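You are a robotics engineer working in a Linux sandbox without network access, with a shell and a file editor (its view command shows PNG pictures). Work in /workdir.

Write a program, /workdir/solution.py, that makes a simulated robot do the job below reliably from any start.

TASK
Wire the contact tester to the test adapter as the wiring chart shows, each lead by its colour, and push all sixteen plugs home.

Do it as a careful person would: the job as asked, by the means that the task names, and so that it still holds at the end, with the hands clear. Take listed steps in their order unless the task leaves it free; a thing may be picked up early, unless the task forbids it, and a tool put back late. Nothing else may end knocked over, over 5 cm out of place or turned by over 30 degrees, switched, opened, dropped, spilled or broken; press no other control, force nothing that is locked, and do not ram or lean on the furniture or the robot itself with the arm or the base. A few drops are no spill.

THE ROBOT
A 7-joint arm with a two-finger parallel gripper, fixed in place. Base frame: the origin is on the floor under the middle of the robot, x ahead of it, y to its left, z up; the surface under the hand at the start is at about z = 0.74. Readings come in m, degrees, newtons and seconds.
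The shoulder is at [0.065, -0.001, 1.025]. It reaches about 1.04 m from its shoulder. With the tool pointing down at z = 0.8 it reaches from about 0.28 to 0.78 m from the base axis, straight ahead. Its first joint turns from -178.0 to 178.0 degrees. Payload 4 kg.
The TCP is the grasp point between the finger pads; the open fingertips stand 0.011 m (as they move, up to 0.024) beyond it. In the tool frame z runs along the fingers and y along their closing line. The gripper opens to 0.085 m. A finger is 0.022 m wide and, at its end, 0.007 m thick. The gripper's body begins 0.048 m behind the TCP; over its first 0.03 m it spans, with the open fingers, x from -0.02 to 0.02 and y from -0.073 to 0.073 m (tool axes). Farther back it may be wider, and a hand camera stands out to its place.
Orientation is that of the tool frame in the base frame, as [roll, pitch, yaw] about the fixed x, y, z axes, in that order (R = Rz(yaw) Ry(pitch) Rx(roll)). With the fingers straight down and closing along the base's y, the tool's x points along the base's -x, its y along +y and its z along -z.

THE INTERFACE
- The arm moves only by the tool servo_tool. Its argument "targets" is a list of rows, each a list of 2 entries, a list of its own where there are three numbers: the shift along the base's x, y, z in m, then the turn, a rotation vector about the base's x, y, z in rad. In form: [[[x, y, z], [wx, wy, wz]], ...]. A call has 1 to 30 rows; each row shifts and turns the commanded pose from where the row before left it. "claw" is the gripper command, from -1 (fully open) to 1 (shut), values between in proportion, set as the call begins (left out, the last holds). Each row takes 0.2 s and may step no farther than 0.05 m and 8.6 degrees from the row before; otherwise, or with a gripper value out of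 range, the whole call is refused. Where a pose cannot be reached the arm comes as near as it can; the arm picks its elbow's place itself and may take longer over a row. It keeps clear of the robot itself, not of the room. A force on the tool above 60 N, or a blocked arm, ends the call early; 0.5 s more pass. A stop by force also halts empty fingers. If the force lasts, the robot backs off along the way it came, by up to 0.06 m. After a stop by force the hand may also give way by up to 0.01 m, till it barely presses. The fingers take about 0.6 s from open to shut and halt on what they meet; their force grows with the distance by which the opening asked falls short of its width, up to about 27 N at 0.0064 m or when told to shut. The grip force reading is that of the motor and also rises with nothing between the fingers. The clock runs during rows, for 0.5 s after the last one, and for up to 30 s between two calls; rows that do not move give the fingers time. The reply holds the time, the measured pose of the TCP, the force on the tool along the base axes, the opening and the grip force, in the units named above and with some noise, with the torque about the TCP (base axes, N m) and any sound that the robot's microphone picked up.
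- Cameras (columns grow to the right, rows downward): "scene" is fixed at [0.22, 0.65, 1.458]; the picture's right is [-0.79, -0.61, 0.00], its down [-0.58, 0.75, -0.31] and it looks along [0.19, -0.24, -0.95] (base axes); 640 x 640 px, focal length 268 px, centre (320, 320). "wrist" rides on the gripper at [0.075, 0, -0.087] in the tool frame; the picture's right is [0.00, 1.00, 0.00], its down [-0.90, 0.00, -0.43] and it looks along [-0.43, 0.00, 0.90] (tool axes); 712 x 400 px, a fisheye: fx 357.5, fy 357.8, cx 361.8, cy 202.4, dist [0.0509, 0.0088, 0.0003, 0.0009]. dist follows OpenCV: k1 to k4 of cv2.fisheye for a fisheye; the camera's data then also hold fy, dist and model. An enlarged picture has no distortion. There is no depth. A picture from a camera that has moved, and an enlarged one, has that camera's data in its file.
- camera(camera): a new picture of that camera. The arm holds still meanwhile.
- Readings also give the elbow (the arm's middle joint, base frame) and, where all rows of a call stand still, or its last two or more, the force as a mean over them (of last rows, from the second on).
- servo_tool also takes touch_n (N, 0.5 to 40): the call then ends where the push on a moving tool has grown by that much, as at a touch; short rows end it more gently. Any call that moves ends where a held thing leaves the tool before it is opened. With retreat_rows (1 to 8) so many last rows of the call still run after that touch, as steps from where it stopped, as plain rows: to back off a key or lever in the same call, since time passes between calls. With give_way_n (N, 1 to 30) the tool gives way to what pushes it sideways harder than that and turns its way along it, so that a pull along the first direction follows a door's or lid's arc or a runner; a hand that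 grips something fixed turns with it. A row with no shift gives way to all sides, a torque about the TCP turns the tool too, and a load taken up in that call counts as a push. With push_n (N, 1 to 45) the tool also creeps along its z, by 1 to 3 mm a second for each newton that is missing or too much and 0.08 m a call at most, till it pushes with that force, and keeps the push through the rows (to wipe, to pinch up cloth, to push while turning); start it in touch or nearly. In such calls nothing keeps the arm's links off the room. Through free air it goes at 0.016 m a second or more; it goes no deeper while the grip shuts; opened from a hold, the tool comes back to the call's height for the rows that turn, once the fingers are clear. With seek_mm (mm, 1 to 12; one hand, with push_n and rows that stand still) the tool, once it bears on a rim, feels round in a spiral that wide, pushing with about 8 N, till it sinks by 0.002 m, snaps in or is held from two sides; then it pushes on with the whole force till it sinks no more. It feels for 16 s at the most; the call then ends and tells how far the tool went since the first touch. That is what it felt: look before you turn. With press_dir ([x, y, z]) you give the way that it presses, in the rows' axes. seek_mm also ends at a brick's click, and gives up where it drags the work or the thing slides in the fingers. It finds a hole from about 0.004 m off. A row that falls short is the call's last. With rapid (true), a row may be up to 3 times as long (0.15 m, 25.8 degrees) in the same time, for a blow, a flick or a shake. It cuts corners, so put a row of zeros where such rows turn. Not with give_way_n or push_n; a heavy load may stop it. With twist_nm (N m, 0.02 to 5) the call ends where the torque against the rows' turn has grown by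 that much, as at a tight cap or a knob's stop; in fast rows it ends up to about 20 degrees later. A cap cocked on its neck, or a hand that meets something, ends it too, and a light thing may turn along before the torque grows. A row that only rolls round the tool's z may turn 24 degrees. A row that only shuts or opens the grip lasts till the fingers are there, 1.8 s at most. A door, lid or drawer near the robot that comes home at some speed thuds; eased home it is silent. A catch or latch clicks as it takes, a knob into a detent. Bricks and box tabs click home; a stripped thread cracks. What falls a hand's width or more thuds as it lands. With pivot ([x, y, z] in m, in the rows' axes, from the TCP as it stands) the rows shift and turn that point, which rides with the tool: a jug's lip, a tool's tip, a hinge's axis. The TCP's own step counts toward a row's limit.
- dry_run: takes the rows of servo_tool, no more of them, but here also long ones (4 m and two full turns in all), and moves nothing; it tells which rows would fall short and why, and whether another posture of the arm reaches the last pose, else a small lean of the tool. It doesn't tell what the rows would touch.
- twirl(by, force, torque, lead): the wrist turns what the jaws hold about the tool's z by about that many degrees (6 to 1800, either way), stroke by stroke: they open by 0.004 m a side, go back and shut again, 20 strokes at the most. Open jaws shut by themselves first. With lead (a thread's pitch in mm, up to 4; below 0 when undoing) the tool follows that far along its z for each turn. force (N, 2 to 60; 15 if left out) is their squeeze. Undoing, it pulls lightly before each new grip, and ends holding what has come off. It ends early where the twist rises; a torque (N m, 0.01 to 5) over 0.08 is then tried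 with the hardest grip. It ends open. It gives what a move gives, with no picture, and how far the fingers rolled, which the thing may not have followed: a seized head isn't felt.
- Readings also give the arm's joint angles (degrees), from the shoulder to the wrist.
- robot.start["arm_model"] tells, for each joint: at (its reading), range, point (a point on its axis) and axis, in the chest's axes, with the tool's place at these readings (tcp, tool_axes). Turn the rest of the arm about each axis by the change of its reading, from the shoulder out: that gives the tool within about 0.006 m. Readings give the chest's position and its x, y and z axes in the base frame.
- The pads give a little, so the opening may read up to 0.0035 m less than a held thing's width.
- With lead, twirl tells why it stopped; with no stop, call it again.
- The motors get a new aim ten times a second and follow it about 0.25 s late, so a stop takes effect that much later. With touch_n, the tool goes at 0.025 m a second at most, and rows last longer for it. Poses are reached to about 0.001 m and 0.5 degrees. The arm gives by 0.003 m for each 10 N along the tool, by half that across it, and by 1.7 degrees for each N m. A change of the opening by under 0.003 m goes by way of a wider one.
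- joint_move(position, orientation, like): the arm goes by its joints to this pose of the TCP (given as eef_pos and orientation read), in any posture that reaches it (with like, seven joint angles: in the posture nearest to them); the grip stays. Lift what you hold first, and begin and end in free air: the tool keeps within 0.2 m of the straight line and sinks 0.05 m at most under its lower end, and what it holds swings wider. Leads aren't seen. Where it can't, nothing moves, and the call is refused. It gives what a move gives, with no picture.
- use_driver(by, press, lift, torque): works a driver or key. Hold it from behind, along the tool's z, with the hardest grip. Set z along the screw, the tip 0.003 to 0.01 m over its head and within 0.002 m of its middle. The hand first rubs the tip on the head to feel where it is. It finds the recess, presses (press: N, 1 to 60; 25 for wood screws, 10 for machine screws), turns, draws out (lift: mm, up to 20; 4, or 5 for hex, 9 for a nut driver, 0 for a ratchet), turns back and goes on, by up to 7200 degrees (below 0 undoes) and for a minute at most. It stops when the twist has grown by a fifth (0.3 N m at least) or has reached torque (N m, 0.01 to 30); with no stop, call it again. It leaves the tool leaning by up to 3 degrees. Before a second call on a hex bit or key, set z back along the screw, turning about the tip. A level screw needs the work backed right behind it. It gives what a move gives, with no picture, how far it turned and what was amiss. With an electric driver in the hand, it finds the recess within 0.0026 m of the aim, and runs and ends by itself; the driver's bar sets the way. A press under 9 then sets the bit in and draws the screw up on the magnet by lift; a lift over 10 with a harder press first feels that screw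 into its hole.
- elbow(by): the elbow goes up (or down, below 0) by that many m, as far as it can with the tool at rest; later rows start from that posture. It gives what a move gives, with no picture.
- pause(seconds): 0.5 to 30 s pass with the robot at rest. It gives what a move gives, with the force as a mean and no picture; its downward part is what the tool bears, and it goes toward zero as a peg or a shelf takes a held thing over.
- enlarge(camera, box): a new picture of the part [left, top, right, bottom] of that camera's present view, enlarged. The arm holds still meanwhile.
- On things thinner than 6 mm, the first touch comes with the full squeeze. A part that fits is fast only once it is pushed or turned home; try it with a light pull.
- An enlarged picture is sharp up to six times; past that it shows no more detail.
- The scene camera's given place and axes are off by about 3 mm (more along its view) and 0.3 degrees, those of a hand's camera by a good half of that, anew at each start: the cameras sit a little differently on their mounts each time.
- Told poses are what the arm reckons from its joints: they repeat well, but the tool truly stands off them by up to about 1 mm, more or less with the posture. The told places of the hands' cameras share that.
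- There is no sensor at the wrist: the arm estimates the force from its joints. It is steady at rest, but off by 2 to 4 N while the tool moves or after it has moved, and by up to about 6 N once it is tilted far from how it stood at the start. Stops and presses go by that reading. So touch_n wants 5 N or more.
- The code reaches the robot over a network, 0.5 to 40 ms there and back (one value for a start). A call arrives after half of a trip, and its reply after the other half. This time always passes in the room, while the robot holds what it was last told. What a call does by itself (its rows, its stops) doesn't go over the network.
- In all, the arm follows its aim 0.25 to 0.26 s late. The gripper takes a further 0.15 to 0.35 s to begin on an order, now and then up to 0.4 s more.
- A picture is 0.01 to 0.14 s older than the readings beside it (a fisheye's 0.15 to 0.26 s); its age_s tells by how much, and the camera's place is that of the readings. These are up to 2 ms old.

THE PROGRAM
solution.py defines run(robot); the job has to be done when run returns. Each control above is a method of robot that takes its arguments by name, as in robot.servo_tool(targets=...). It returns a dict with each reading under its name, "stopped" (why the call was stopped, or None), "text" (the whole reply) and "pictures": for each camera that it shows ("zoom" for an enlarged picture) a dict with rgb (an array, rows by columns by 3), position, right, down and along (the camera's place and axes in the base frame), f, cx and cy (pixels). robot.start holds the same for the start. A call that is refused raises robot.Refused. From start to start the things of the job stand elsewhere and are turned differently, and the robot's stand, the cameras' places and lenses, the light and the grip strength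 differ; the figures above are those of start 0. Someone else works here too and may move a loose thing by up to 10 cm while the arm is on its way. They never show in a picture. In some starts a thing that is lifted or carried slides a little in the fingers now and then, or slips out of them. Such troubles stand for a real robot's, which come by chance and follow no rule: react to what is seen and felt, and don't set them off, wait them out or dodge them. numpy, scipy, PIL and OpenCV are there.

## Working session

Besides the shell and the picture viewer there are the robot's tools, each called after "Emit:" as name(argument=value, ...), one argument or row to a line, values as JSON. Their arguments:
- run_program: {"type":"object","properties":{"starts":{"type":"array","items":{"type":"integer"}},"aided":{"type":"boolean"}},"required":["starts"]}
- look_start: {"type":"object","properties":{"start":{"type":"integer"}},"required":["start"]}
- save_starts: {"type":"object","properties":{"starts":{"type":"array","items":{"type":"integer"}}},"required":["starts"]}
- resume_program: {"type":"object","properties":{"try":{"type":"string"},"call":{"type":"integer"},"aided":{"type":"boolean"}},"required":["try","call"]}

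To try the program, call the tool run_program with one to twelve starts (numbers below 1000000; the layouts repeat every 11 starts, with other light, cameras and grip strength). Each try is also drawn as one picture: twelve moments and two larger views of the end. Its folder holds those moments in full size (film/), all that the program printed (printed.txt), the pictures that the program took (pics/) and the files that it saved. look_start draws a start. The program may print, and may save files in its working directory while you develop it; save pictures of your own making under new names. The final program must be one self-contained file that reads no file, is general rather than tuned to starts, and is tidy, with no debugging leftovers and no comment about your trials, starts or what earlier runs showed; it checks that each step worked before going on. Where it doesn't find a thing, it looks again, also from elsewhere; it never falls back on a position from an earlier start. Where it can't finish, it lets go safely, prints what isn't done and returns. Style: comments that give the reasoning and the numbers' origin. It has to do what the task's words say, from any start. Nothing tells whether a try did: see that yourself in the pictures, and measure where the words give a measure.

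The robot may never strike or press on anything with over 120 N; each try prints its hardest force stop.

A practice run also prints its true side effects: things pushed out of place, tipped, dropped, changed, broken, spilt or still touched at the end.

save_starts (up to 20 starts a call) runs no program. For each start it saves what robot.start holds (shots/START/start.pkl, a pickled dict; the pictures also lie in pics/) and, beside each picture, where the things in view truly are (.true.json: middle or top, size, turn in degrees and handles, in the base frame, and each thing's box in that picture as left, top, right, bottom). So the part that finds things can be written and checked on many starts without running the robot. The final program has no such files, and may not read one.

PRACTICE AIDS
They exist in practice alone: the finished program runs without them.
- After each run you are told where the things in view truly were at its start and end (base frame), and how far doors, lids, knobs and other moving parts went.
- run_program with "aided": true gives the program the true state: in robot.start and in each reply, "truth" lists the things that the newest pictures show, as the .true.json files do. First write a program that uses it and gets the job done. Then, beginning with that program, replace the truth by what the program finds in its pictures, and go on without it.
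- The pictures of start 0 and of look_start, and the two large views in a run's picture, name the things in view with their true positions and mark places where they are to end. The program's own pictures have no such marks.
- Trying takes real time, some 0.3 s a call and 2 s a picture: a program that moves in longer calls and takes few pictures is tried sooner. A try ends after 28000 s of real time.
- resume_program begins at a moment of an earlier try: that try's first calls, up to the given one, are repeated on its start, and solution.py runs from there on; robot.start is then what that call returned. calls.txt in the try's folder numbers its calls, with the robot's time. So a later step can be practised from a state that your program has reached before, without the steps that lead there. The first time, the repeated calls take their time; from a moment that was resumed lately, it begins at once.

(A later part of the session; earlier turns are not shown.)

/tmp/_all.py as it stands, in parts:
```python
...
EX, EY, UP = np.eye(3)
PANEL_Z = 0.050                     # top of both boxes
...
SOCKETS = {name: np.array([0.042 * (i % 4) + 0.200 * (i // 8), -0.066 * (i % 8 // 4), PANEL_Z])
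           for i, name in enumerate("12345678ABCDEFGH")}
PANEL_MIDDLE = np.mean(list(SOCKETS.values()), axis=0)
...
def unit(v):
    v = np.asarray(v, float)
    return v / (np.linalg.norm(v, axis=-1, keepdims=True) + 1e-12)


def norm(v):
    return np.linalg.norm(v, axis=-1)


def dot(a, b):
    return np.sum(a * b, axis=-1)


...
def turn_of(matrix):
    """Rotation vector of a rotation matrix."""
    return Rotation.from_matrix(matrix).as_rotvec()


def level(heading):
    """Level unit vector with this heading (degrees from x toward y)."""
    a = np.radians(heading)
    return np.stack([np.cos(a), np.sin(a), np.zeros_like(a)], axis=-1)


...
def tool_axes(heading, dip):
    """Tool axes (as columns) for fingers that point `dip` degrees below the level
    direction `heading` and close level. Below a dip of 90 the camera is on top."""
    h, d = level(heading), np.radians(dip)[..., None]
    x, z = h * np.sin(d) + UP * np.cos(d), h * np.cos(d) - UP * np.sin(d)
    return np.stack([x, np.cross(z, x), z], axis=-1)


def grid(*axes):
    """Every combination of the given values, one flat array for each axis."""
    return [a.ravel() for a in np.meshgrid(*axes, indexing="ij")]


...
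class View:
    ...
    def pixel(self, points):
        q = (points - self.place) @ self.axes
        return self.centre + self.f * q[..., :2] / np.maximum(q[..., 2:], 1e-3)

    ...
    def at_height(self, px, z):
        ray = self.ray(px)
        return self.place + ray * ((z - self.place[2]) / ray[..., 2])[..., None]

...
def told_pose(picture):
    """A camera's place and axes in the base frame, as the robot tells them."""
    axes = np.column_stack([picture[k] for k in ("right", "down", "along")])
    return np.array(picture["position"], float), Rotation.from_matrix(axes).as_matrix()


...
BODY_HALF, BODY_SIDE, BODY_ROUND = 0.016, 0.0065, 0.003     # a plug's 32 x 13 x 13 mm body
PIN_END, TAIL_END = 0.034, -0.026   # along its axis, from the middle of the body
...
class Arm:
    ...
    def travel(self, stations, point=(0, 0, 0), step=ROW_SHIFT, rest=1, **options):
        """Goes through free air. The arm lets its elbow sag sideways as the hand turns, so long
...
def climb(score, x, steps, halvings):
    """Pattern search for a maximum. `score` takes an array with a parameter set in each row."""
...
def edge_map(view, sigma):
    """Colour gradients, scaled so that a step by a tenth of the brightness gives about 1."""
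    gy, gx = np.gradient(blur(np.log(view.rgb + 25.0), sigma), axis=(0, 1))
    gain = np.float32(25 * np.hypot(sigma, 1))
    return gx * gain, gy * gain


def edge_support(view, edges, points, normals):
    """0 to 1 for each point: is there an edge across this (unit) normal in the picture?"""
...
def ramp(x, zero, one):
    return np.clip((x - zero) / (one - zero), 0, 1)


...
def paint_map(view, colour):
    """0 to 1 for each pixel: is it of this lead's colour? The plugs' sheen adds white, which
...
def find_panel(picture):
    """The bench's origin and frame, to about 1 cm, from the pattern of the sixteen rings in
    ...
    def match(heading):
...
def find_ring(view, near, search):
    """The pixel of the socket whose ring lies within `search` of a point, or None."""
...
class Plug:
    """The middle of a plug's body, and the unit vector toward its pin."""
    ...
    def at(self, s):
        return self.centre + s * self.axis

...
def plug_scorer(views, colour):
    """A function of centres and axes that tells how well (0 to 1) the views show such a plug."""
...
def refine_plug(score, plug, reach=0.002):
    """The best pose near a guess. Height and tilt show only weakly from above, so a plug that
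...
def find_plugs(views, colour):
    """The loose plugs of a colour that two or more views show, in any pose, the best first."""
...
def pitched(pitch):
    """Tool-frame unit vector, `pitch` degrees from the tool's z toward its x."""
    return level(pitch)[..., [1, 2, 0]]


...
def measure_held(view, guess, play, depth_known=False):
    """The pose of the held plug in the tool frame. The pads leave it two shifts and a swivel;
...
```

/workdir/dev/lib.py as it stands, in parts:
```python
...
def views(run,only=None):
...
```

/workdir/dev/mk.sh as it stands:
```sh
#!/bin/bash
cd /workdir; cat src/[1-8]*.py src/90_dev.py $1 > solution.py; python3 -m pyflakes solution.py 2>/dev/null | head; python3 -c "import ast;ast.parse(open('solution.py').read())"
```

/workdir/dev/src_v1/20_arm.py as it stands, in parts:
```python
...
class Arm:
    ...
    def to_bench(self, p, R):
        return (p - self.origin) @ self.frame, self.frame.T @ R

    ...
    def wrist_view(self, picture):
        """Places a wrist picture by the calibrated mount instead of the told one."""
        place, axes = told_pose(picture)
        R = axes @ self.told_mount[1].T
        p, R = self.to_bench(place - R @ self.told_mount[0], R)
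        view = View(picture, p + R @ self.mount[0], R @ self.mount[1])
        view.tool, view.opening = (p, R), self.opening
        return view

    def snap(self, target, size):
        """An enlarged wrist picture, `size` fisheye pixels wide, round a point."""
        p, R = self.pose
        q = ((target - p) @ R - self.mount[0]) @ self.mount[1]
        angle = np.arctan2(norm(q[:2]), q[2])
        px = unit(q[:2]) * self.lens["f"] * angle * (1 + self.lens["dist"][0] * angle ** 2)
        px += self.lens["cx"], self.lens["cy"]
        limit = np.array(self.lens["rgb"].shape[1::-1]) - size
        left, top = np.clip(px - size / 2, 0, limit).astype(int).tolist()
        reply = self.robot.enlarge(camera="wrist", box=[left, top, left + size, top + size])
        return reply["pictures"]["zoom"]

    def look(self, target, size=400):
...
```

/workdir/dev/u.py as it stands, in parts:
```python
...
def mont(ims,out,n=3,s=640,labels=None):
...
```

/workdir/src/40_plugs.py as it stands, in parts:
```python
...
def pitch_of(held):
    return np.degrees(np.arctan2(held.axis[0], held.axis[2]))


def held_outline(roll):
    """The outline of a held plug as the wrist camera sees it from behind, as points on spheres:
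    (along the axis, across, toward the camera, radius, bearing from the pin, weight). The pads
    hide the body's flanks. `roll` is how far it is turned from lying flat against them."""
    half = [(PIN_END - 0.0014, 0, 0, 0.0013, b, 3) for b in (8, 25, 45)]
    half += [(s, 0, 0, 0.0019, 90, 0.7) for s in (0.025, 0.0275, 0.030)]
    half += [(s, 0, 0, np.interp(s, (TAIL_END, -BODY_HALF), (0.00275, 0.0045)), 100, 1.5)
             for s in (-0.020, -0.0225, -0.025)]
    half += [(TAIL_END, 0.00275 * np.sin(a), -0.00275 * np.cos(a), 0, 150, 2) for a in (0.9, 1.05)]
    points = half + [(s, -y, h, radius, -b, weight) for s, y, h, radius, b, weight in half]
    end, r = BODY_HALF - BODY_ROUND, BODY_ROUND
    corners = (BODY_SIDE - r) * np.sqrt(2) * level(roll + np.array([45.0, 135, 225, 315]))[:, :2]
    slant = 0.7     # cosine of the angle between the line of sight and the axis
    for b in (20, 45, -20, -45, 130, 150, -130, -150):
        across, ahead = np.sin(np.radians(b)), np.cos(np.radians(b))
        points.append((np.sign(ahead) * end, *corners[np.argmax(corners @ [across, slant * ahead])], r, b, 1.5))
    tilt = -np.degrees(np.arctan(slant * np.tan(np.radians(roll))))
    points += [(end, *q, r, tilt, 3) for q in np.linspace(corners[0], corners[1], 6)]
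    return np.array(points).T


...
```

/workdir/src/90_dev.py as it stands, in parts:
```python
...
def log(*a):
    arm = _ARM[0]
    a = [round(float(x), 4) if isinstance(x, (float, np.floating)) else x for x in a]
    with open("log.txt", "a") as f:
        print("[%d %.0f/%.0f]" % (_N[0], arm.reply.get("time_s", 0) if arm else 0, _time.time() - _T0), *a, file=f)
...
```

View /workdir/pics/a.png

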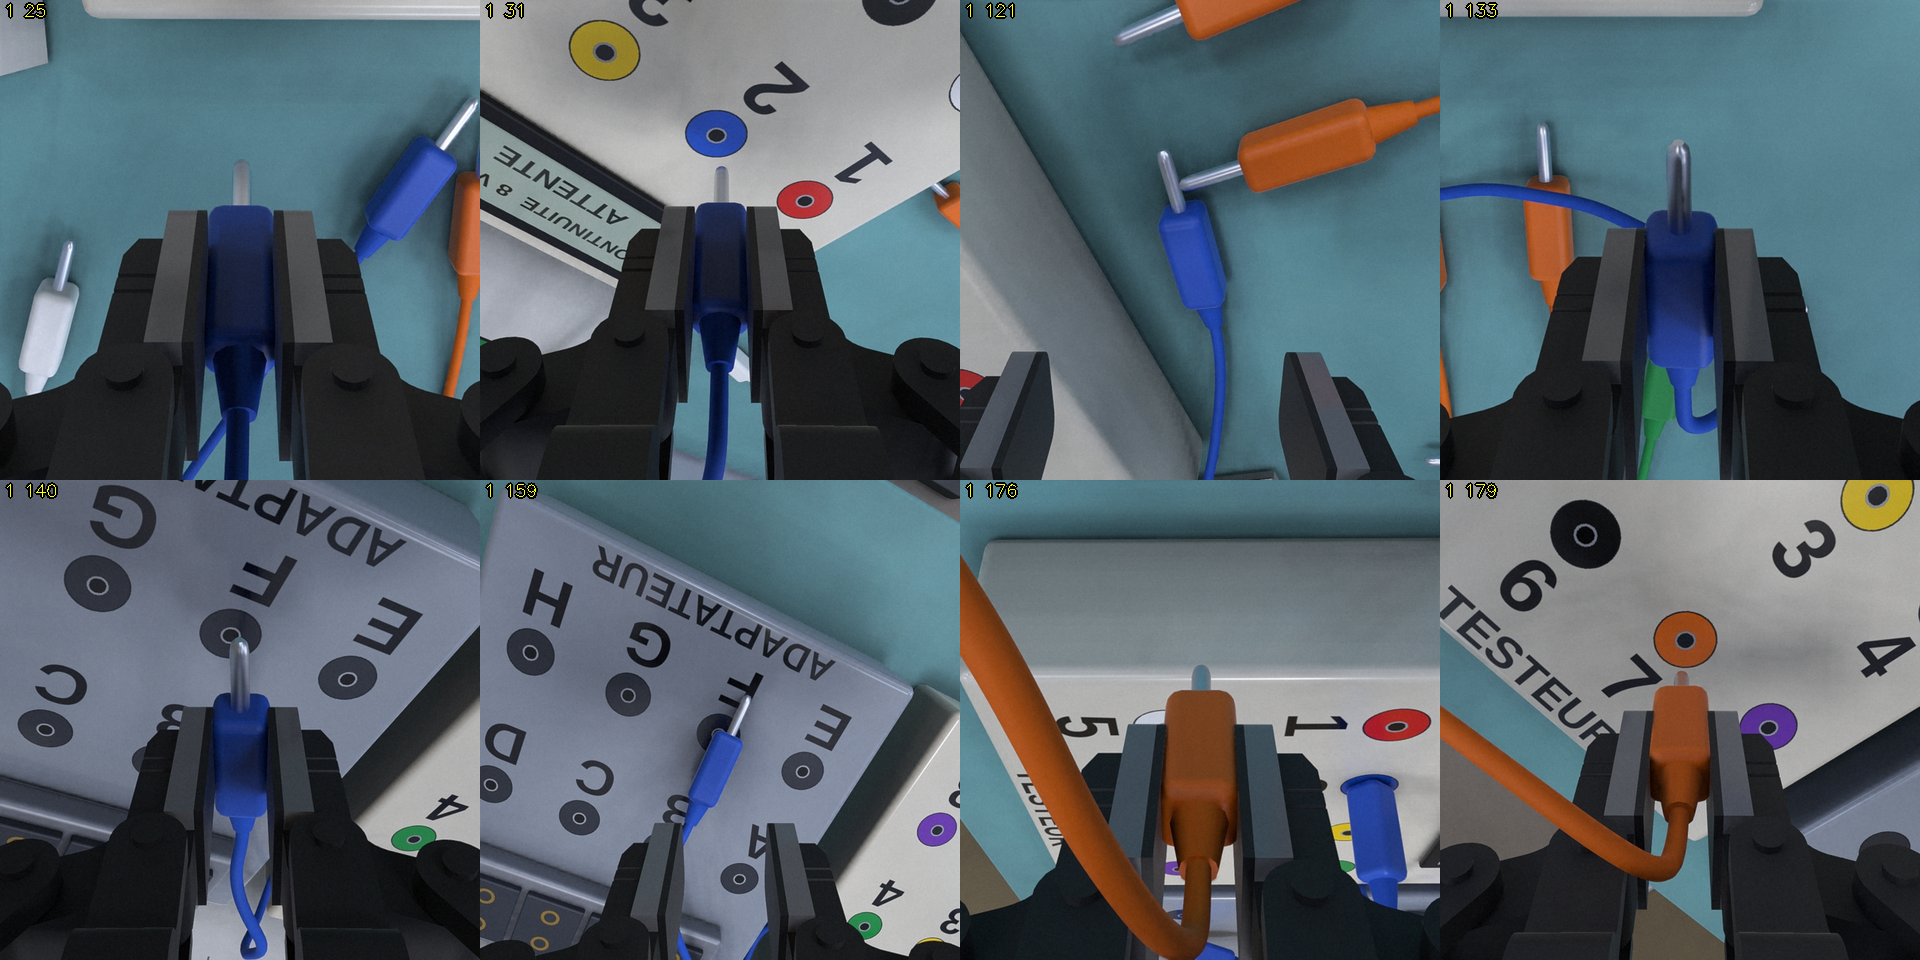

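```bash
cd /workdir/dev; cat > aim.py <<'EOF'
import re,sys,glob,numpy as np
np.set_printoptions(precision=1,suppress=True,linewidth=160)
arr=lambda s:np.array(s.split(),float)
for d in sorted(sum([glob.glob('/workdir/runs/'+a+'*') for a in sys.argv[1:]],[])):
    rows=[]
    for l in open(d+'/log.txt'):
        m=re.match(r'\[(\d+) \S+\s+(.*)',l)
        if not m: continue
        t=m[2]
        if t.startswith('stance'): h=np.radians(float(t.split()[2]));A=np.array([[np.cos(h),np.sin(h)],[-np.sin(h),np.cos(h)]])
        if t.startswith('ring'): ring=None if 'None' in t else arr(re.findall(r'\[(.*?)\]',t)[0])[:2];P=[]
        if t.startswith('peck'): P.append(arr(re.findall(r'\[(.*?)\]',t)[1]))
        if t.startswith('push') and len(P)>1:
            off=2.5*np.array([(0,0),(1,0),(-1,0),(0,1),(0,-1),(2,0),(-2,0)][len(P)-2])
            rows.append([*(A@ring if ring is not None else [np.nan]*2),P[0][2],*(A@P[-1][:2]+off),len(P)-1])
    r=np.array(rows);k=~np.isnan(r[:,0])
    print(d[-11:],k.sum(),'ring,floor,resid,n mean',r[k].mean(0),'sd',r[k].std(0),'| no ring',(~k).sum(),np.median(r[~k,2:],0) if (~k).any() else '')
EOF
python3 aim.py 011 010
```

```text
/010_start0 2 ring,floor,resid,n mean [ 2.1 -0.7 -2.5 -0.9 -0.1  4. ] sd [0.4 0.2 0.7 0.5 0.3 2. ] | no ring 2 [-2.3  0.4 -0.9  1.5]Traceback (most recent call last):
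  File "/workdir/dev/aim.py", line 16, in <module>
    r=np.array(rows);k=~np.isnan(r[:,0])
                                 ~^^^^^
IndexError: too many indices for array: array is 1-dimensional, but 2 were indexed
```

```bash
cd /workdir/dev; python3 aim.py 011; grep -h "fingers \[\|calib" ../runs/011*/log.txt
```

```text
/011_start0 14 ring,floor,resid,n mean [ 2.5 -0.8 -0.8 -1.  -0.1  1.3] sd [0.4 0.2 0.2 1.5 0.5 0.7] | no ring 0 
/011_start1 6 ring,floor,resid,n mean [-2.9 -0.  -0.6  2.8  1.8  2. ] sd [0.4 0.5 0.4 0.7 0.6 0. ] | no ring 7 [-0.3 -0.8  1.3  1. ]
011_start17 11 ring,floor,resid,n mean [ 1.3 -1.  -0.7 -0.   0.2  1.2] sd [0.6 0.1 0.2 0.9 0.2 0.4] | no ring 3 [-0.9  0.3 -1.1  2. ]
/011_start3 11 ring,floor,resid,n mean [ 0.9 -1.  -0.5 -0.8 -0.1  1.2] sd [0.2 0.2 0.3 0.9 0.2 0.6] | no ring 5 [-0.4 -1.2  0.   1. ]
[8 13/20] fingers [ 0.0738 -0.0009 -0.087 ] [ 0.0734  0.0007 -0.0866] 0.7121
[8 13/20] calib 41 0.1603 [0.2896 0.4679 0.7409] -45.1351 [ 0.1697 -0.4929  0.284 ]
[7 12/24] fingers [ 0.0769 -0.0002 -0.0871] [ 0.0753  0.0012 -0.0877] 0.6673
[7 12/24] calib 42 0.1302 [0.3919 0.4325 0.7399] -45.1114 [ 0.0722 -0.5403  0.285 ]
[9 18/26] fingers [ 0.0746 -0.0009 -0.0873] [ 0.0742  0.0006 -0.0864] 0.6613
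[9 18/26] calib 41 0.1286 [0.465  0.4335 0.7409] -44.9891 [ 0.0202 -0.5927  0.2839]
[6 11/18] fingers [ 0.0745 -0.001  -0.0871] [ 0.0754  0.0001 -0.0896] 0.695
[6 11/19] calib 41 0.1075 [0.2536 0.4316 0.7405] -45.0818 [ 0.1689 -0.4418  0.2842]
```

```bash
cd /workdir/dev; cat > g10.py <<'EOF'
from lib import *
V=views('013_start1',{31,89,179})
G={31:('2',(-6.7,-.3,23.6),16.9),89:('2',(-4.6,-.3,19.9),13.4),179:('7',(3.9,-.3,20.7),-1.1)}
ims=[]
for n,v in V.items():
    name,c,pt=G[n];h=measure_held(v,Plug(np.array(c)/1000,pitched(pt)),0.5);p,R=v.tool
    tip=p+R@h.at(PIN_END);px=find_ring(v,SOCKETS[name],0.004)
    print(n,h.axis,'tip',(tip-SOCKETS[name])*1000,'ring',(v.at_height(px,PANEL_Z)-SOCKETS[name])*1000,v.rgb.shape,v.f)
    for s in SOCKETS:
        q=find_ring(v,SOCKETS[s],0.005)
        if q is not None: print('   ',s,(v.at_height(q,PANEL_Z)-SOCKETS[s])*1000)
    im=cv2.resize(v.rgb,None,fx=4,fy=4,interpolation=cv2.INTER_CUBIC)
    for q,col in [(px,(255,0,0)),(v.pixel(SOCKETS[name]),(0,255,0))]+[(v.pixel(p+R@h.at(s)),(255,255,0)) for s in (PIN_END,0.016,-0.016,TAIL_END)]:
        cv2.circle(im,(q*4).astype(int).tolist(),4,col,-1)
    x,y=(px*4).astype(int);ims.append(im[y-200:y+1400,x-400:x+400].copy())
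mont(ims,'../pics/a.png',3,500)
EOF
python3 g10.py
```

```text
31 [0.2907 0.     0.9568] tip [-2.1422 -0.0557 16.0628] ring [-1.9146  2.1606 -0.    ] (712, 712, 3) 836.6
    1 [-2.0907  2.0532 -0.    ]
    2 [-1.9146  2.1606 -0.    ]
89 [ 0.2356 -0.011   0.9718] tip [-4.1637 -0.03   15.6534] ring [-1.4744  1.7721 -0.    ] (712, 712, 3) 840.1
    1 [-1.7496  1.2016 -0.    ]
    2 [-1.4744  1.7721 -0.    ]
179 [-0.0166 -0.001   0.9999] tip [ 2.5825 -3.0826 14.4724] ring [ 1.0099 -0.2235 -0.    ] (712, 712, 3) 846.3
    7 [ 1.0099 -0.2235 -0.    ]
    8 [ 1.0568 -0.064  -0.    ]
```

View /workdir/pics/a.png

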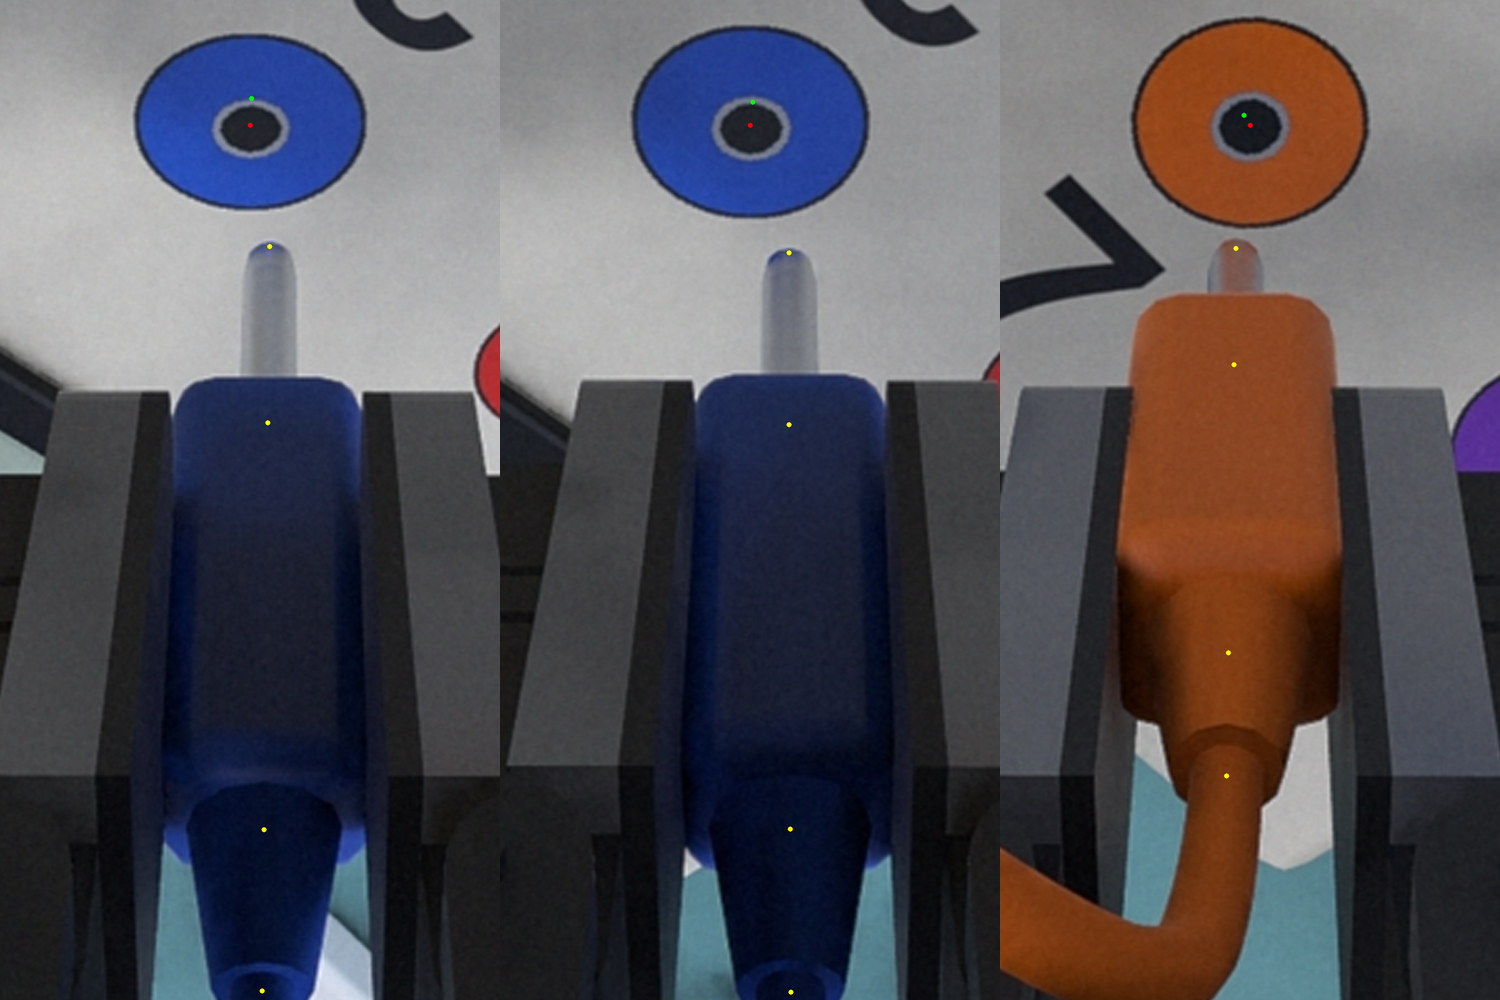

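```bash
cd /workdir/dev; for s in 0 1; do grep -h "stance\|ring \|peck\|push" ../runs/011_start$s/log.txt | sed 's/^\[[^]]*\] *//' | awk '/stance/{printf "\n%s h%s", $2,$3} /ring/{printf " %s",$0} /peck/{match($0,/\] \[[^]]*\]/); printf " %s", substr($0,RSTART+2,RLENGTH-2)} /push/{match($0,/\[[^]]*\]/); printf " push%s", substr($0,RSTART,RLENGTH)}' | tr -s ' ' | cut -c1-170; echo; done
```

```text
C h-145.0 ring [-2.7 -0.3 0. ] [-0.7 -0.5 -0.8] [ 0.3 -0.7 -9.6] push[ 1.8 0.7 -19.3]
1 h-110.0 ring [-1.7 -2.5 0. ] [-0.6 -0.9 -0.6] [-0.5 0.1 -8.2] push[ 0.1 2.5 -19.5]
A h-135.0 ring [-2.8 -1.2 0. ] [-0.2 -0.2 -0.7] [-0.4 -0.5 -8.2] push[ 0.9 1. -24.4]
2 h-30.0 ring [ 1.5 -1.8 0. ] [-0.3 -0.4 -0.8] [-2.1 1.1 -8.3] push[ -2.9 1.9 -19.8]
F h-45.0 ring [ 1.1 -2. 0. ] [ 0. -0.1 -1.1] [-1.9 1.6 -7.7] push[ -2.5 2.2 -18.3]
4 h-40.0 ring [ 1.6 -2.5 0. ] [-0.1 -0.6 -0.6] [ 0.3 0.6 -0.1] [-0.4 -0.2 -0. ] [-0.5 0. -8.5] push[ -2.7 1.8 -16.7]
H h-60.0 ring [ 0.7 -2.2 0. ] [ 0.6 -0.4 -1. ] [-1.6 1.6 -7.9] push[ -2.5 3.8 -23.1]
5 h-120.0 ring [-1.9 -2.1 0. ] [-0.2 -0.1 -0.8] [-0.5 0. -9.2] push[ -0. 1.5 -21.6]
B h0.0
7 h-35.0 ring [ 1.7 -2.4 -0. ] [ 0.9 -0.1 -0.7] [ 0.1 -0.2 -0.2] [-0.4 -0.3 -0.1] [-0.5 0.1 -8.9] push[ -3.5 2.3 -20.9]
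D h-60.0 ring [ 0.3 -1.8 0. ] [ 0.8 -1. -1.1] [-1.5 1.1 -9.4] push[ -2.4 3.4 -18.9]
G h-180.0 ring [-2.1 0.9 0. ] [-0.4 -0.6 -0.9] [-1.1 -1.1 -9.7] push[ 0.7 -1.1 -19.8]
6 h-105.0 ring [-1.4 -3. 0. ] [-0. -0.1 -0.7] [-0.6 -0.1 -8.9] push[ -0.4 1.8 -19.3]
E h-145.0 ring [-2. -0.7 0. ] [-0. 0.1 -0.8] [-0.6 -0.3 -8.9] push[ 1.2 1. -26. ]
8 h-40.0 ring [ 1.4 -2.3 0. ] [ 1.4 0.1 -0.8] [-1.7 1.1 -7.2] push[ -3.3 2.7 -21.5]


C h-155.0 ring None [-0.8 -0.6 -0.4] [-0.1 1.7 -8.4] push[ -0.1 2.3 -17.8]
1 h-125.0 ring [0.5 2.2 0. ] [ 0.2 -0.4 -0.9] [-0.4 -0.6 -1.6] [ 1.1 0.6 -6.6] push[ 0.6 1.1 -17.9]
A h-145.0 ring None [-0.4 0.3 -0.6] [-0.1 1.6 -8.1] push[ 0.9 3. -17.9]
2 h-55.0 ring [-2.2 2.7 -0. ] [-0.9 0.7 -0.1] [-0.4 -0.5 -0.1] [ 2.3 0.6 -9.4] push[ 3.5 -0.6 -17.9]
F h-75.0 ring None [-0.5 0.4 0.1] [ 1.5 -0.1 -8.8] push[ 1.7 0.1 -17.5]
4 h-55.0 ring [-1.8 2.5 0. ] [ 0.5 0.3 -1.1] [ 0.1 -1. 0. ] [ 2.3 0.7 -8.1] push[ 3.1 0.4 -17.7]
H h-80.0 ring None [ 0.3 -0. 0. ] [ 1.3 1.1 -7.9] push[ 1.4 1.6 -17.5]
5 h-35.0 ring [-2.4 2.1 0. ] [ 0.3 0.2 -0.2] [ 0.8 0.2 -0. ] [ 2. 0.9 -9.4] push[ 3.7 -0.2 -17.7]
B h-65.0 ring None [ 0.2 -0. -0.3] [ 1.4 1.5 -6.7] push[ 1. 3. -15.2]
7 h-45.0 ring [-1.8 2.4 0. ] [-0.2 -0.6 -0.6] [-0.4 0.1 -0. ] [ 1.6 0.9 -9. ] push[ 3.2 -0.6 -17.6]
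D h-25.0 ring None [-0.3 0.1 -0.1] [-0.2 0.2 0.2] [-0.4 0.3 0.1] [ 0.4 -0.3 0.3] [-0.1 -0.1 0.1] [-0.2 -0.2 0.2] [-0.2 0.3 0.4] [ 0.3 -0. 0.4]
D h-80.0 ring None [-0.5 0.1 -0.2] [ 1.1 1.4 -7.9] push[ 1.2 2.3 -18. ]
E h-150.0 ring None [-0.3 -0.3 -0.5] [ 0.1 1.6 -9. ] push[ 1.2 2.8 -17.8]
8 h-55.0 ring [-1.3 2.5 0. ] [-1.1 0.3 -0.6] [ 1.2 -0.7 -0.4] [ 1.7 1.2 -8.1] push[ 1.7 1.3 -18. ]
```

```bash
cd /workdir; cat > dev/e10.py <<'EOF'
def run(robot):
    arm=Arm(robot)
    arm.origin,arm.frame=find_panel(robot.start['pictures']['scene'])
    log(arm.told_mount[0]*1000)
    for heading,dip in [(140,75),(90,72),(40,75),(-45,105),(180,105),(90,40)]:
        arm.travel([(PANEL_MIDDLE+0.25*UP,tool_axes(heading,dip))],rest=2)
        for kind in ('zoom','wrist'):
            r=robot.enlarge(camera='wrist',box=[200,50,470,320]) if kind=='zoom' else robot.camera(camera='wrist')
            place,axes=told_pose(r['pictures'][kind]);p,R=arm.pose_base
            log(heading,dip,kind,(R.T@(place-p)*1000).round(1),(turn_of(R.T@axes@arm.told_mount[1].T)*1000).round(1),'eef_pos' in r)
EOF
dev/mk.sh dev/e10.py
```

```text
(no output)
```

Emit:
run_program(
  starts=[1],
  aided=true,
)

```text
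start 1: the program ran to its end; ended at 33 s after 24 calls; force stops 0; side effects: none; picture: runs/014_start1/film.png
truly, at the start (base frame, m): red test lead middle [0.719, -0.014, 0.744]; red test plug middle [0.652, 0.09, 0.746], turned -164.0 degrees; red test plug middle [0.689, 0.107, 0.746], turned 155.0 degrees; blue test lead middle [0.273, 0.61, 0.743]; blue test plug middle [0.343, 0.508, 0.746], turned 136.0 degrees; blue test plug middle [0.372, 0.536, 0.746], turned 133.0 degrees; yellow test lead middle [0.88, 0.135, 0.743]; yellow test plug middle [0.798, 0.227, 0.746], turned 134.0 degrees; yellow test plug middle [0.831, 0.249, 0.746], turned 120.0 degrees; green test lead middle [0.136, 0.559, 0.743]; green test plug middle [0.189, 0.447, 0.746], turned 130.0 degrees; green test plug middle [0.222, 0.47, 0.746], turned 120.0 degrees; white test lead middle [0.342, 0.727, 0.743]; white test plug middle [0.382, 0.61, 0.746], turned 124.0 degrees; white test plug middle [0.418, 0.629, 0.746], turned 114.0 degrees; black test lead middle [0.699, -0.077, 0.744]
truly, at the end (base frame, m): red test lead middle [0.719, -0.014, 0.744]; red test plug middle [0.652, 0.09, 0.746], turned -164.0 degrees; red test plug middle [0.689, 0.107, 0.746], turned 155.0 degrees; blue test lead middle [0.273, 0.61, 0.743]; blue test plug middle [0.343, 0.508, 0.746], turned 136.0 degrees; blue test plug middle [0.372, 0.536, 0.746], turned 133.0 degrees; yellow test lead middle [0.88, 0.135, 0.743]; yellow test plug middle [0.798, 0.227, 0.746], turned 134.0 degrees; yellow test plug middle [0.831, 0.249, 0.746], turned 120.0 degrees; green test lead middle [0.136, 0.559, 0.743]; green test plug middle [0.189, 0.447, 0.746], turned 130.0 degrees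; green test plug middle [0.222, 0.47, 0.746], turned 120.0 degrees; white test lead middle [0.342, 0.727, 0.743]; white test plug middle [0.382, 0.61, 0.746], turned 124.0 degrees; white test plug middle [0.418, 0.629, 0.746], turned 114.0 degrees; black test lead middle [0.699, -0.077, 0.744]
```

```bash
cd /workdir; cat runs/014_start1/log.txt
```

```text
[0 0/0] wall 12:28:43
[0 0/3] [ 76.9  -0.2 -87.1]
[1 6/7] 140 75 zoom [ 75.2  -1.7 -87. ] [-2.1 -2.2 -0.3] False
[1 6/8] 140 75 wrist [ 75.3  -1.7 -86.9] [-2.2 -2.2 -0.5] False
[3 9/10] 90 72 zoom [ 74.1  -1.4 -87.4] [-3.3 -0.7 -0.2] False
[3 9/11] 90 72 wrist [ 74.1  -1.4 -87.4] [-3.3 -0.7 -0.2] False
[5 12/13] 40 75 zoom [ 73.6   0.2 -87.1] [-2.5 -0.4 -0.3] False
[5 12/14] 40 75 wrist [ 73.6   0.2 -87.1] [-2.5 -0.4 -0.3] False
[7 18/18] -45 105 zoom [ 74.9   1.3 -87. ] [-1.8  2.1 -0.6] False
[7 18/19] -45 105 wrist [ 74.9   1.4 -87. ] [-1.8  2.1 -0.6] False
[10 26/23] 180 105 zoom [ 76.6  -1.  -87.2] [-0.1 -1.5  0.6] False
[10 26/24] 180 105 wrist [ 76.6  -1.  -87.2] [-0.1 -1.6  0.7] False
[12 33/27] 90 40 zoom [ 74.   -1.2 -88. ] [-3.3 -1.3 -0.7] False
[12 33/28] 90 40 wrist [ 73.9  -1.2 -87.9] [-3.4 -1.4 -0.7] False
```

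```bash
cd /workdir; python3 - <<'EOF'
s=open('src/20_arm.py').read()
s=s.replace('''        """Places a wrist picture by the calibrated mount instead of the told one."""
        place, axes = told_pose(picture)
        R = axes @ self.told_mount[1].T
        p, R = self.to_bench(place - R @ self.told_mount[0], R)
''','''        """Places a wrist picture by the tool's pose and the calibrated mount. The place that
        comes with a picture wanders by 3 mm against the tool's as the hand turns."""
        p, R = self.to_bench(*picture["tool"])
''').replace('''        return reply["pictures"]["zoom"]
''','''        return dict(reply["pictures"]["zoom"], tool=self.pose_base)
''')
open('src/20_arm.py','w').write(s)

s=open('src/40_plugs.py').read()
s=s[:s.index("def held_outline")]+'''def held_outline():
    """A plug's outline as points on spheres: (along the axis, radius, bearing from the pin, share
    of the body's flats, weight). The pads hide the body's flanks."""
    end, tail = BODY_HALF - BODY_ROUND, (-0.0205, -0.0225, -0.0245)
    half = [(PIN_END - 0.0016, 0.0015, b, 0, 3) for b in (8, 25, 45)]
    half += [(s, 0.0019, 90, 0, 1) for s in (0.025, 0.0275, 0.030)]
    half += [(s, np.interp(s, (TAIL_END, -BODY_HALF), (0.00275, 0.0045)), 100, 0, 1.5) for s in tail]
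    half += [(end, BODY_ROUND, 0.01, share, 3) for share in (0.4, 0.7, 1)]
    half += [(np.sign(90 - b) * end, BODY_ROUND, b, 1, 2) for b in (20, 45, 130, 150)]
    return np.array(half + [(s, r, -b, share, weight) for s, r, b, share, weight in half]).T[..., None]


def held_scorer(view, sharpness):
    """A function of tool-frame centres and axes that tells how much (0 to 1) of such a plug's
    outline the view shows, with its edges blurred by `sharpness` (m)."""
    p, R = view.tool
    eye = (view.place - p) @ R
    edges = edge_map(view, sharpness * view.f / norm(0.02 * UP - eye))
    s, radius, bearing, share, weight = held_outline()
    ahead, aside = np.cos(np.radians(bearing)), np.sin(np.radians(bearing))

    def score(centres, axes, roll):
        centre, axis = centres[:, None], axes[:, None]
        sight = unit(centre + s * axis - eye)
        across = unit(np.cross(sight, axis))
        normals = ahead * np.cross(across, sight) + aside * across
        toward = unit(np.cross(EY, axis))
        side = np.cross(axis, toward)
        flats = [np.cos(a) * toward + np.sin(a) * side for a in np.radians([roll, roll + 90])]
        corner = (BODY_SIDE - BODY_ROUND) * sum(np.sign(dot(normals, n))[..., None] * n for n in flats)
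        corner = (share > 0) * (corner - (1 - share) * dot(corner, side)[..., None] * side)
        points = centre + s * axis + corner + radius * normals
        return edge_support(view, edges, p + points @ R.T, normals @ R.T) @ weight[:, 0] / weight.sum()

    return score


def measure_held(view, guess, play):
    """The pose of the held plug in the tool frame. The pads leave it two shifts and a swivel;
    the place of its tip and the apparent lengths of pin and body fix these. `play` scales how
    far from the guess it is sought: 1 is 5 mm and 8 degrees."""
    p, R = view.tool
    eye, start = (view.place - p) @ R, guess.at(PIN_END)
    away = unit((start - eye) * [1, 0, 1])
    doubt = np.array([0.012, 0.004, 8, 0.003, 0.2]) * play
    coarse, fine = held_scorer(view, 0.00035), held_scorer(view, 0.00013)

    def pose(x):
        tip = start + x[:, :1] * np.cross(EY, away) + x[:, 1:2] * away + x[:, 3:4] * EY
        axis = unit(pitched(pitch_of(guess) + x[:, 2]) + (guess.axis[1] + x[:, 4:]) * EY)
        return tip - PIN_END * axis, axis

    def merit(score, roll):
        return lambda x: score(*pose(x), roll) - 0.02 * norm(x / doubt) ** 2

    tries = np.column_stack(grid(*[np.arange(-round(n * play), round(n * play) + 1) * step for n, step
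                                   in [(10, 0.0005), (2, 0.002), (3, 2.5)]], [0], [0]))
    results = []
    for roll in rolls(view.opening):
        for x in tries[np.argsort(-merit(coarse, roll)(tries))[:6]]:
            x, _ = climb(merit(coarse, roll), x, [0.0002, 0.0007, 1.2, 0.0003, 0.01], 0)
            results.append(climb(merit(fine, roll), x, [0.0001, 0.0005, 0.9, 0.0001, 0.004], 2))
    x, value = max(results, key=lambda result: result[1])
    return Plug(*(a[0] for a in pose(x[None])), value)


def rolls(opening):
    """How far a plug may be turned from lying flat against the pads, if it holds them so far apart."""
    width = (opening / 2 - BODY_ROUND) / (BODY_SIDE - BODY_ROUND)
    roll = 45 - np.degrees(np.arccos(np.clip(width, 1, np.sqrt(2)) / np.sqrt(2)))
    return (roll, -roll) if roll > 10 else (0,)


def search_held(view):
    """The pose of a plug that may sit anywhere between the pads."""
    x, z, pitch = grid(np.arange(-0.02, 0.02, 0.0008), np.arange(0.004, 0.034, 0.004), np.arange(-10, 125, 4.0))
    centres, axes = np.column_stack([x, 0 * x, z]), pitched(pitch)
    values = held_scorer(view, 0.00045)(centres, axes, rolls(view.opening)[0])
    bests = [np.argmax(values * (pitch // 27 == band)) for band in np.unique(pitch // 27)]
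    return max((measure_held(view, Plug(centres[i], axes[i]), 0.8) for i in bests),
               key=lambda plug: plug.score)


'''
open('src/40_plugs.py','w').write(s)
EOF
cd dev; cat > g11.py <<'EOF'
from lib import *
import time
for run,ns in [('013_start1',[25,31,89,133,140,176,179]),('011_start1',[203,209,303,350,493,632]),('012_start1',[28,43,55,70])]:
    for n,v in views(run,set(ns)).items():
        t=time.time();h=search_held(v);g=measure_held(v,Plug(np.array([-0.004,0,0.024]),pitched(14.)),1.2)
        print(run,n,(h.centre*1000).round(1),round(pitch_of(h)),round(h.score,2),'| near',(g.centre*1000).round(1),round(pitch_of(g)),round(g.score,2),round(time.time()-t,1))
EOF
python3 g11.py
```

```text
013_start1 25 [-7.3 -0.3 24.4] 17 0.63 | near [-6.8 -0.3 23.7] 17 0.67 1.5
013_start1 31 [-6.7 -0.3 23.6] 17 0.84 | near [-6.7 -0.3 23.7] 17 0.84 1.3
013_start1 89 [-4.8 -0.3 20.1] 13 0.82 | near [-5.4 -0.4 20.7] 14 0.82 1.5
013_start1 133 [-5.2 -0.1 25.4] 100 0.58 | near [-2.6 -0.7 23.8] 9 0.39 1.4
013_start1 140 [-6.8 -0.2 27.5] 97 0.69 | near [-5.2 -0.1 25.2] 21 0.4 1.4
013_start1 176 [ 4.1 -0.3 19.8] 3 0.78 | near [ 3.3 -0.3 20.9] 4 0.75 1.4
013_start1 179 [ 3.1 -0.3 21.9] -1 0.73 | near [ 1.  -0.4 24.7] 2 0.68 1.5
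011_start1 203 [-1.  -0.3 25.6] 78 0.49 | near [ 1.8 -0.3 24.8] 15 0.38 1.5
011_start1 209 [ 0.2 -0.3 24.6] 60 0.69 | near [ 3.9 -0.1 21.4] 15 0.45 1.5
011_start1 303 [-5.9 -0.3 19.2] 60 0.65 | near [-7.5  0.1 20.3] 12 0.51 1.5
011_start1 350 [ 1.2 -0.3 20.7] 88 0.47 | near [ 0.5 -0.  26.5] 12 0.31 1.5
011_start1 493 [ 4.1 -0.2 15.4] 81 0.55 | near [ 1.6 -0.4 24.3] 16 0.48 1.3
011_start1 632 [ 0.2 -0.2 19.9] 94 0.59 | near [-1.7  0.1 26.4] 15 0.37 1.4
012_start1 28 [-2.7 -0.3 23.3] 64 0.49 | near [-0.8 -0.2 22.8] 16 0.37 1.3
012_start1 43 [ 1.  -0.1 15.5] 81 0.49 | near [-2.8 -0.3 22.1] 18 0.37 1.5
012_start1 55 [-4.5 -0.3 26.1] 71 0.48 | near [-1.4 -0.4 23.8] 16 0.42 1.5
012_start1 70 [-9.6 -0.5 30.8] 8 0.59 | near [-5.6 -0.3 24.1] 6 0.68 1.5
```

```bash
cd /workdir/dev; cat > g12.py <<'EOF'
from lib import *
ims=[];L=[]
for run,n,c in [('011_start0',500,(455,-128)),('011_start1',602,(440,-130)),('011_start17',500,(458,-120)),('011_start3',569,(405,-125))]:
    v=views(run,{n})[n];m=paint_map(v,'black')
    x,y=v.pixel(np.array([*c,6])/1000).astype(int);sl=np.s_[max(y-70,0):y+70,max(x-70,0):x+70]
    ims+=[v.rgb[sl].copy(),np.clip(v.neutral[sl],0,255).astype(np.uint8),np.dstack([m[sl],m[sl],1-v.known[sl]+m[sl]]).__mul__(255).astype(np.uint8)]
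mont(ims,'../pics/a.png',6,320)
EOF
python3 g12.py
```

```text
(no output)
```

View /workdir/pics/a.png

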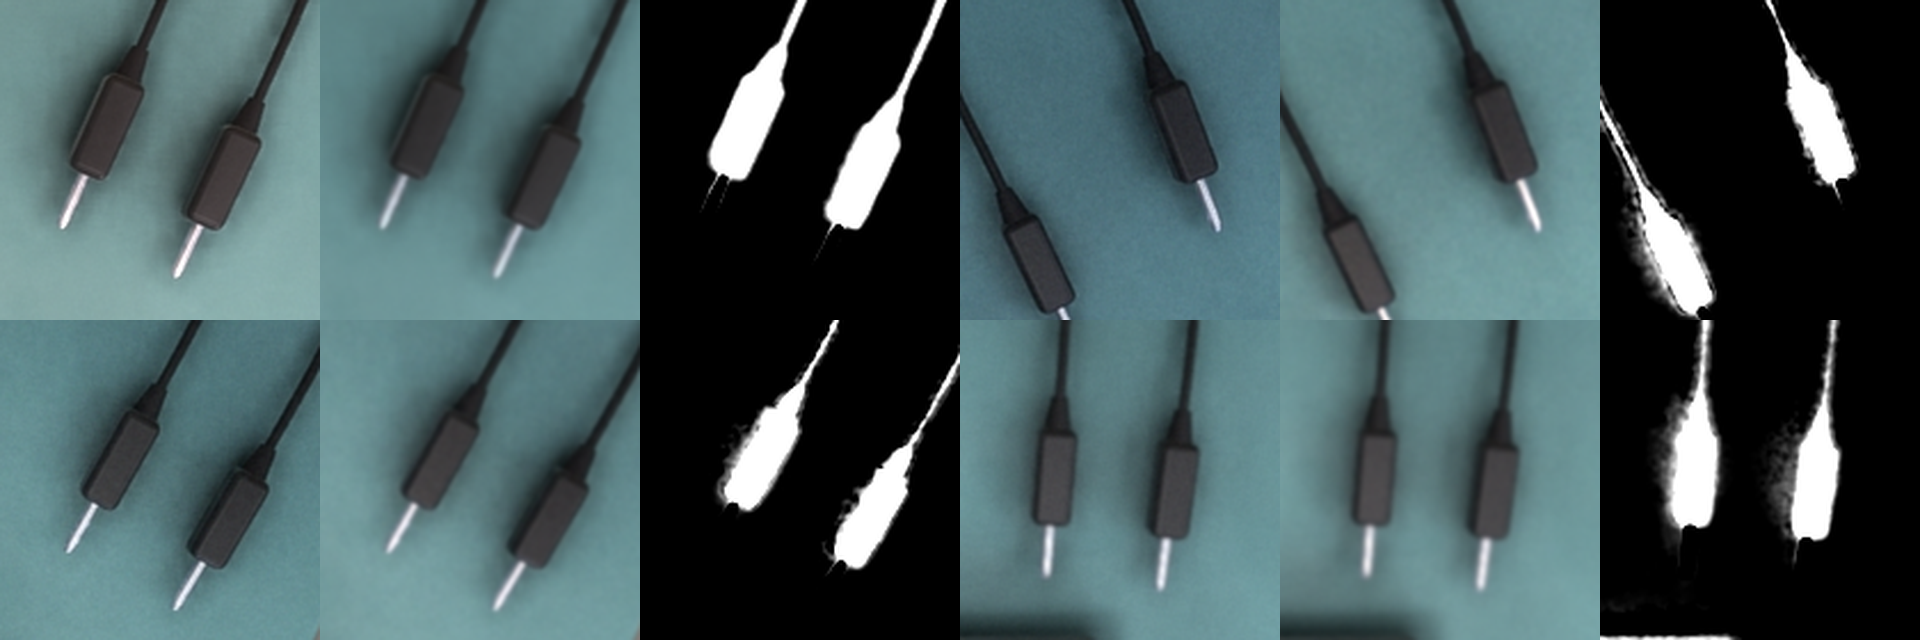

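```bash
cd /workdir/dev; cat > g13.py <<'EOF'
from lib import *
import re
S=[]
for run in ['011_start0','011_start1','011_start17','011_start3']:
    for l in open(f'../runs/{run}/log.txt'):
        m=re.match(r'\[(\d+) \S+\s+black \w \[',l)
        if m:
            n=int(m[1]);V=list(views(run,set(range(n-6,n+1))).values())[-2:];S.append((run,n,V))
for run,n,V in S:
    out=[]
    for t0,t1,v0,v1 in [(0.2,0.12,125,100),(0.16,0.08,120,100),(0.13,0.05,120,100)]:
        for v in V:
            paint_map(v,'red');r,g,b=cv2.split(v.neutral+3);hue,sat,val=cv2.split(cv2.cvtColor(v.neutral,cv2.COLOR_RGB2HSV))
            v.paints['black']=(ramp(val,v0,v1)*ramp(sat,0.3,0.22)*ramp(np.log((g+b)/2/r),t0,t1)*v.known).astype(np.float32)
        out.append(' '.join('%d,%d,%d/%.2f'%(*(p.centre*1000),p.score) for p in find_plugs(V,'black')[:3]))
    print(run[9:],n,' | '.join(out))
EOF
python3 g13.py
```

```text
0 500 465,-110,6/0.67 448,-143,18/0.64 161,-33,44/0.44 | 464,-107,17/0.66 448,-141,21/0.62 160,-100,44/0.55 | 463,-106,22/0.64 448,-141,22/0.60 160,-99,44/0.55
0 536 421,-51,6/0.74 358,68,48/0.49 359,-99,48/0.49 | 421,-49,16/0.74 359,-92,56/0.45 374,-63,96/0.44 | 421,-49,18/0.72 407,-193,6/0.43
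1 602 449,-139,32/0.60 406,-102,27/0.59 169,-96,56/0.57 | 169,-95,56/0.57 455,-137,30/0.56 402,-104,24/0.52 | 416,-96,26/0.60 170,-95,56/0.57 172,45,60/0.50
1 610 447,-143,27/0.57 170,-95,56/0.57 402,-106,6/0.54 | 456,-137,29/0.57 170,-95,56/0.57 402,-104,24/0.51 | 170,-95,56/0.57 456,-137,28/0.56 174,44,62/0.50
17 500 457,-101,21/0.64 452,-139,21/0.60 160,-21,44/0.52 | 457,-100,24/0.62 450,-142,18/0.55 159,-21,43/0.52 | 457,-100,23/0.59 159,-21,43/0.52 442,-145,6/0.45
17 542 170,-106,54/0.52 183,-49,73/0.52 285,-63,80/0.51 | 285,-64,81/0.52 180,-50,70/0.51 309,111,25/0.40 | 177,-50,68/0.49 317,111,24/0.44
3 569 404,-136,22/0.62 402,-102,6/0.51 175,-43,56/0.48 | 409,-99,23/0.61 404,-135,27/0.59 242,47,85/0.49 | 404,-134,28/0.57 396,-104,6/0.47 174,-44,54/0.47
3 583 406,-108,22/0.62 404,-135,23/0.62 428,-104,84/0.42 | 404,-133,30/0.59 405,-108,24/0.56 383,131,70/0.46 | 414,-106,31/0.56 396,-139,19/0.48
3 594 406,-107,26/0.61 404,-133,28/0.60 | 406,-106,27/0.58 404,-132,30/0.57 | 407,-105,32/0.57 400,-135,25/0.50
3 635 371,-150,6/0.62 | 370,-151,6/0.56 | 370,-157,6/0.50
```

```bash
cd /workdir/dev; cat > g14.py <<'EOF'
from lib import *
ims=[]
for run,n,c,h in [('011_start0',500,(465,-110),157.),('011_start17',500,(458,-105),173.),('011_start3',569,(405,-110),173.)]:
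    for v in list(views(run,set(range(n-6,n+1))).values())[-2:]:
        m=paint_map(v,'black');P=Plug(np.array([*c,6.5])/1000,level(h))
        print(run,v.n,plug_scorer([v],'black')(P.centre[None],P.axis[None],1),refine_plug(lambda c,a:plug_scorer([v],'black')(c,a,1),P) if 0 else '')
        im=cv2.resize(v.rgb,None,fx=4,fy=4,interpolation=cv2.INTER_CUBIC)
        cs,_=cv2.findContours((cv2.resize(m,None,fx=4,fy=4)>0.5).astype(np.uint8),cv2.RETR_LIST,cv2.CHAIN_APPROX_NONE);cv2.drawContours(im,cs,-1,(255,0,0),1)
        for s in (PIN_END,0.016,-0.016,TAIL_END):
            for w in (-.0065,0,.0065): cv2.circle(im,(v.pixel(P.at(s)+w*level(h+90))*4).astype(int).tolist(),3,(255,255,0),-1)
        x,y=(v.pixel(P.centre)*4).astype(int);ims.append(im[max(y-240,0):y+240,max(0,x-240):x+240].copy())
mont(ims,'../pics/a.png',6,320)
EOF
python3 g14.py
```

```text
011_start0 498 [0.6836] 
011_start0 500 [0.864] 
011_start17 498 [0.5921] 
011_start17 500 [0.6722] 
011_start3 567 [0.0324] 
011_start3 569 [0.0329] 
```

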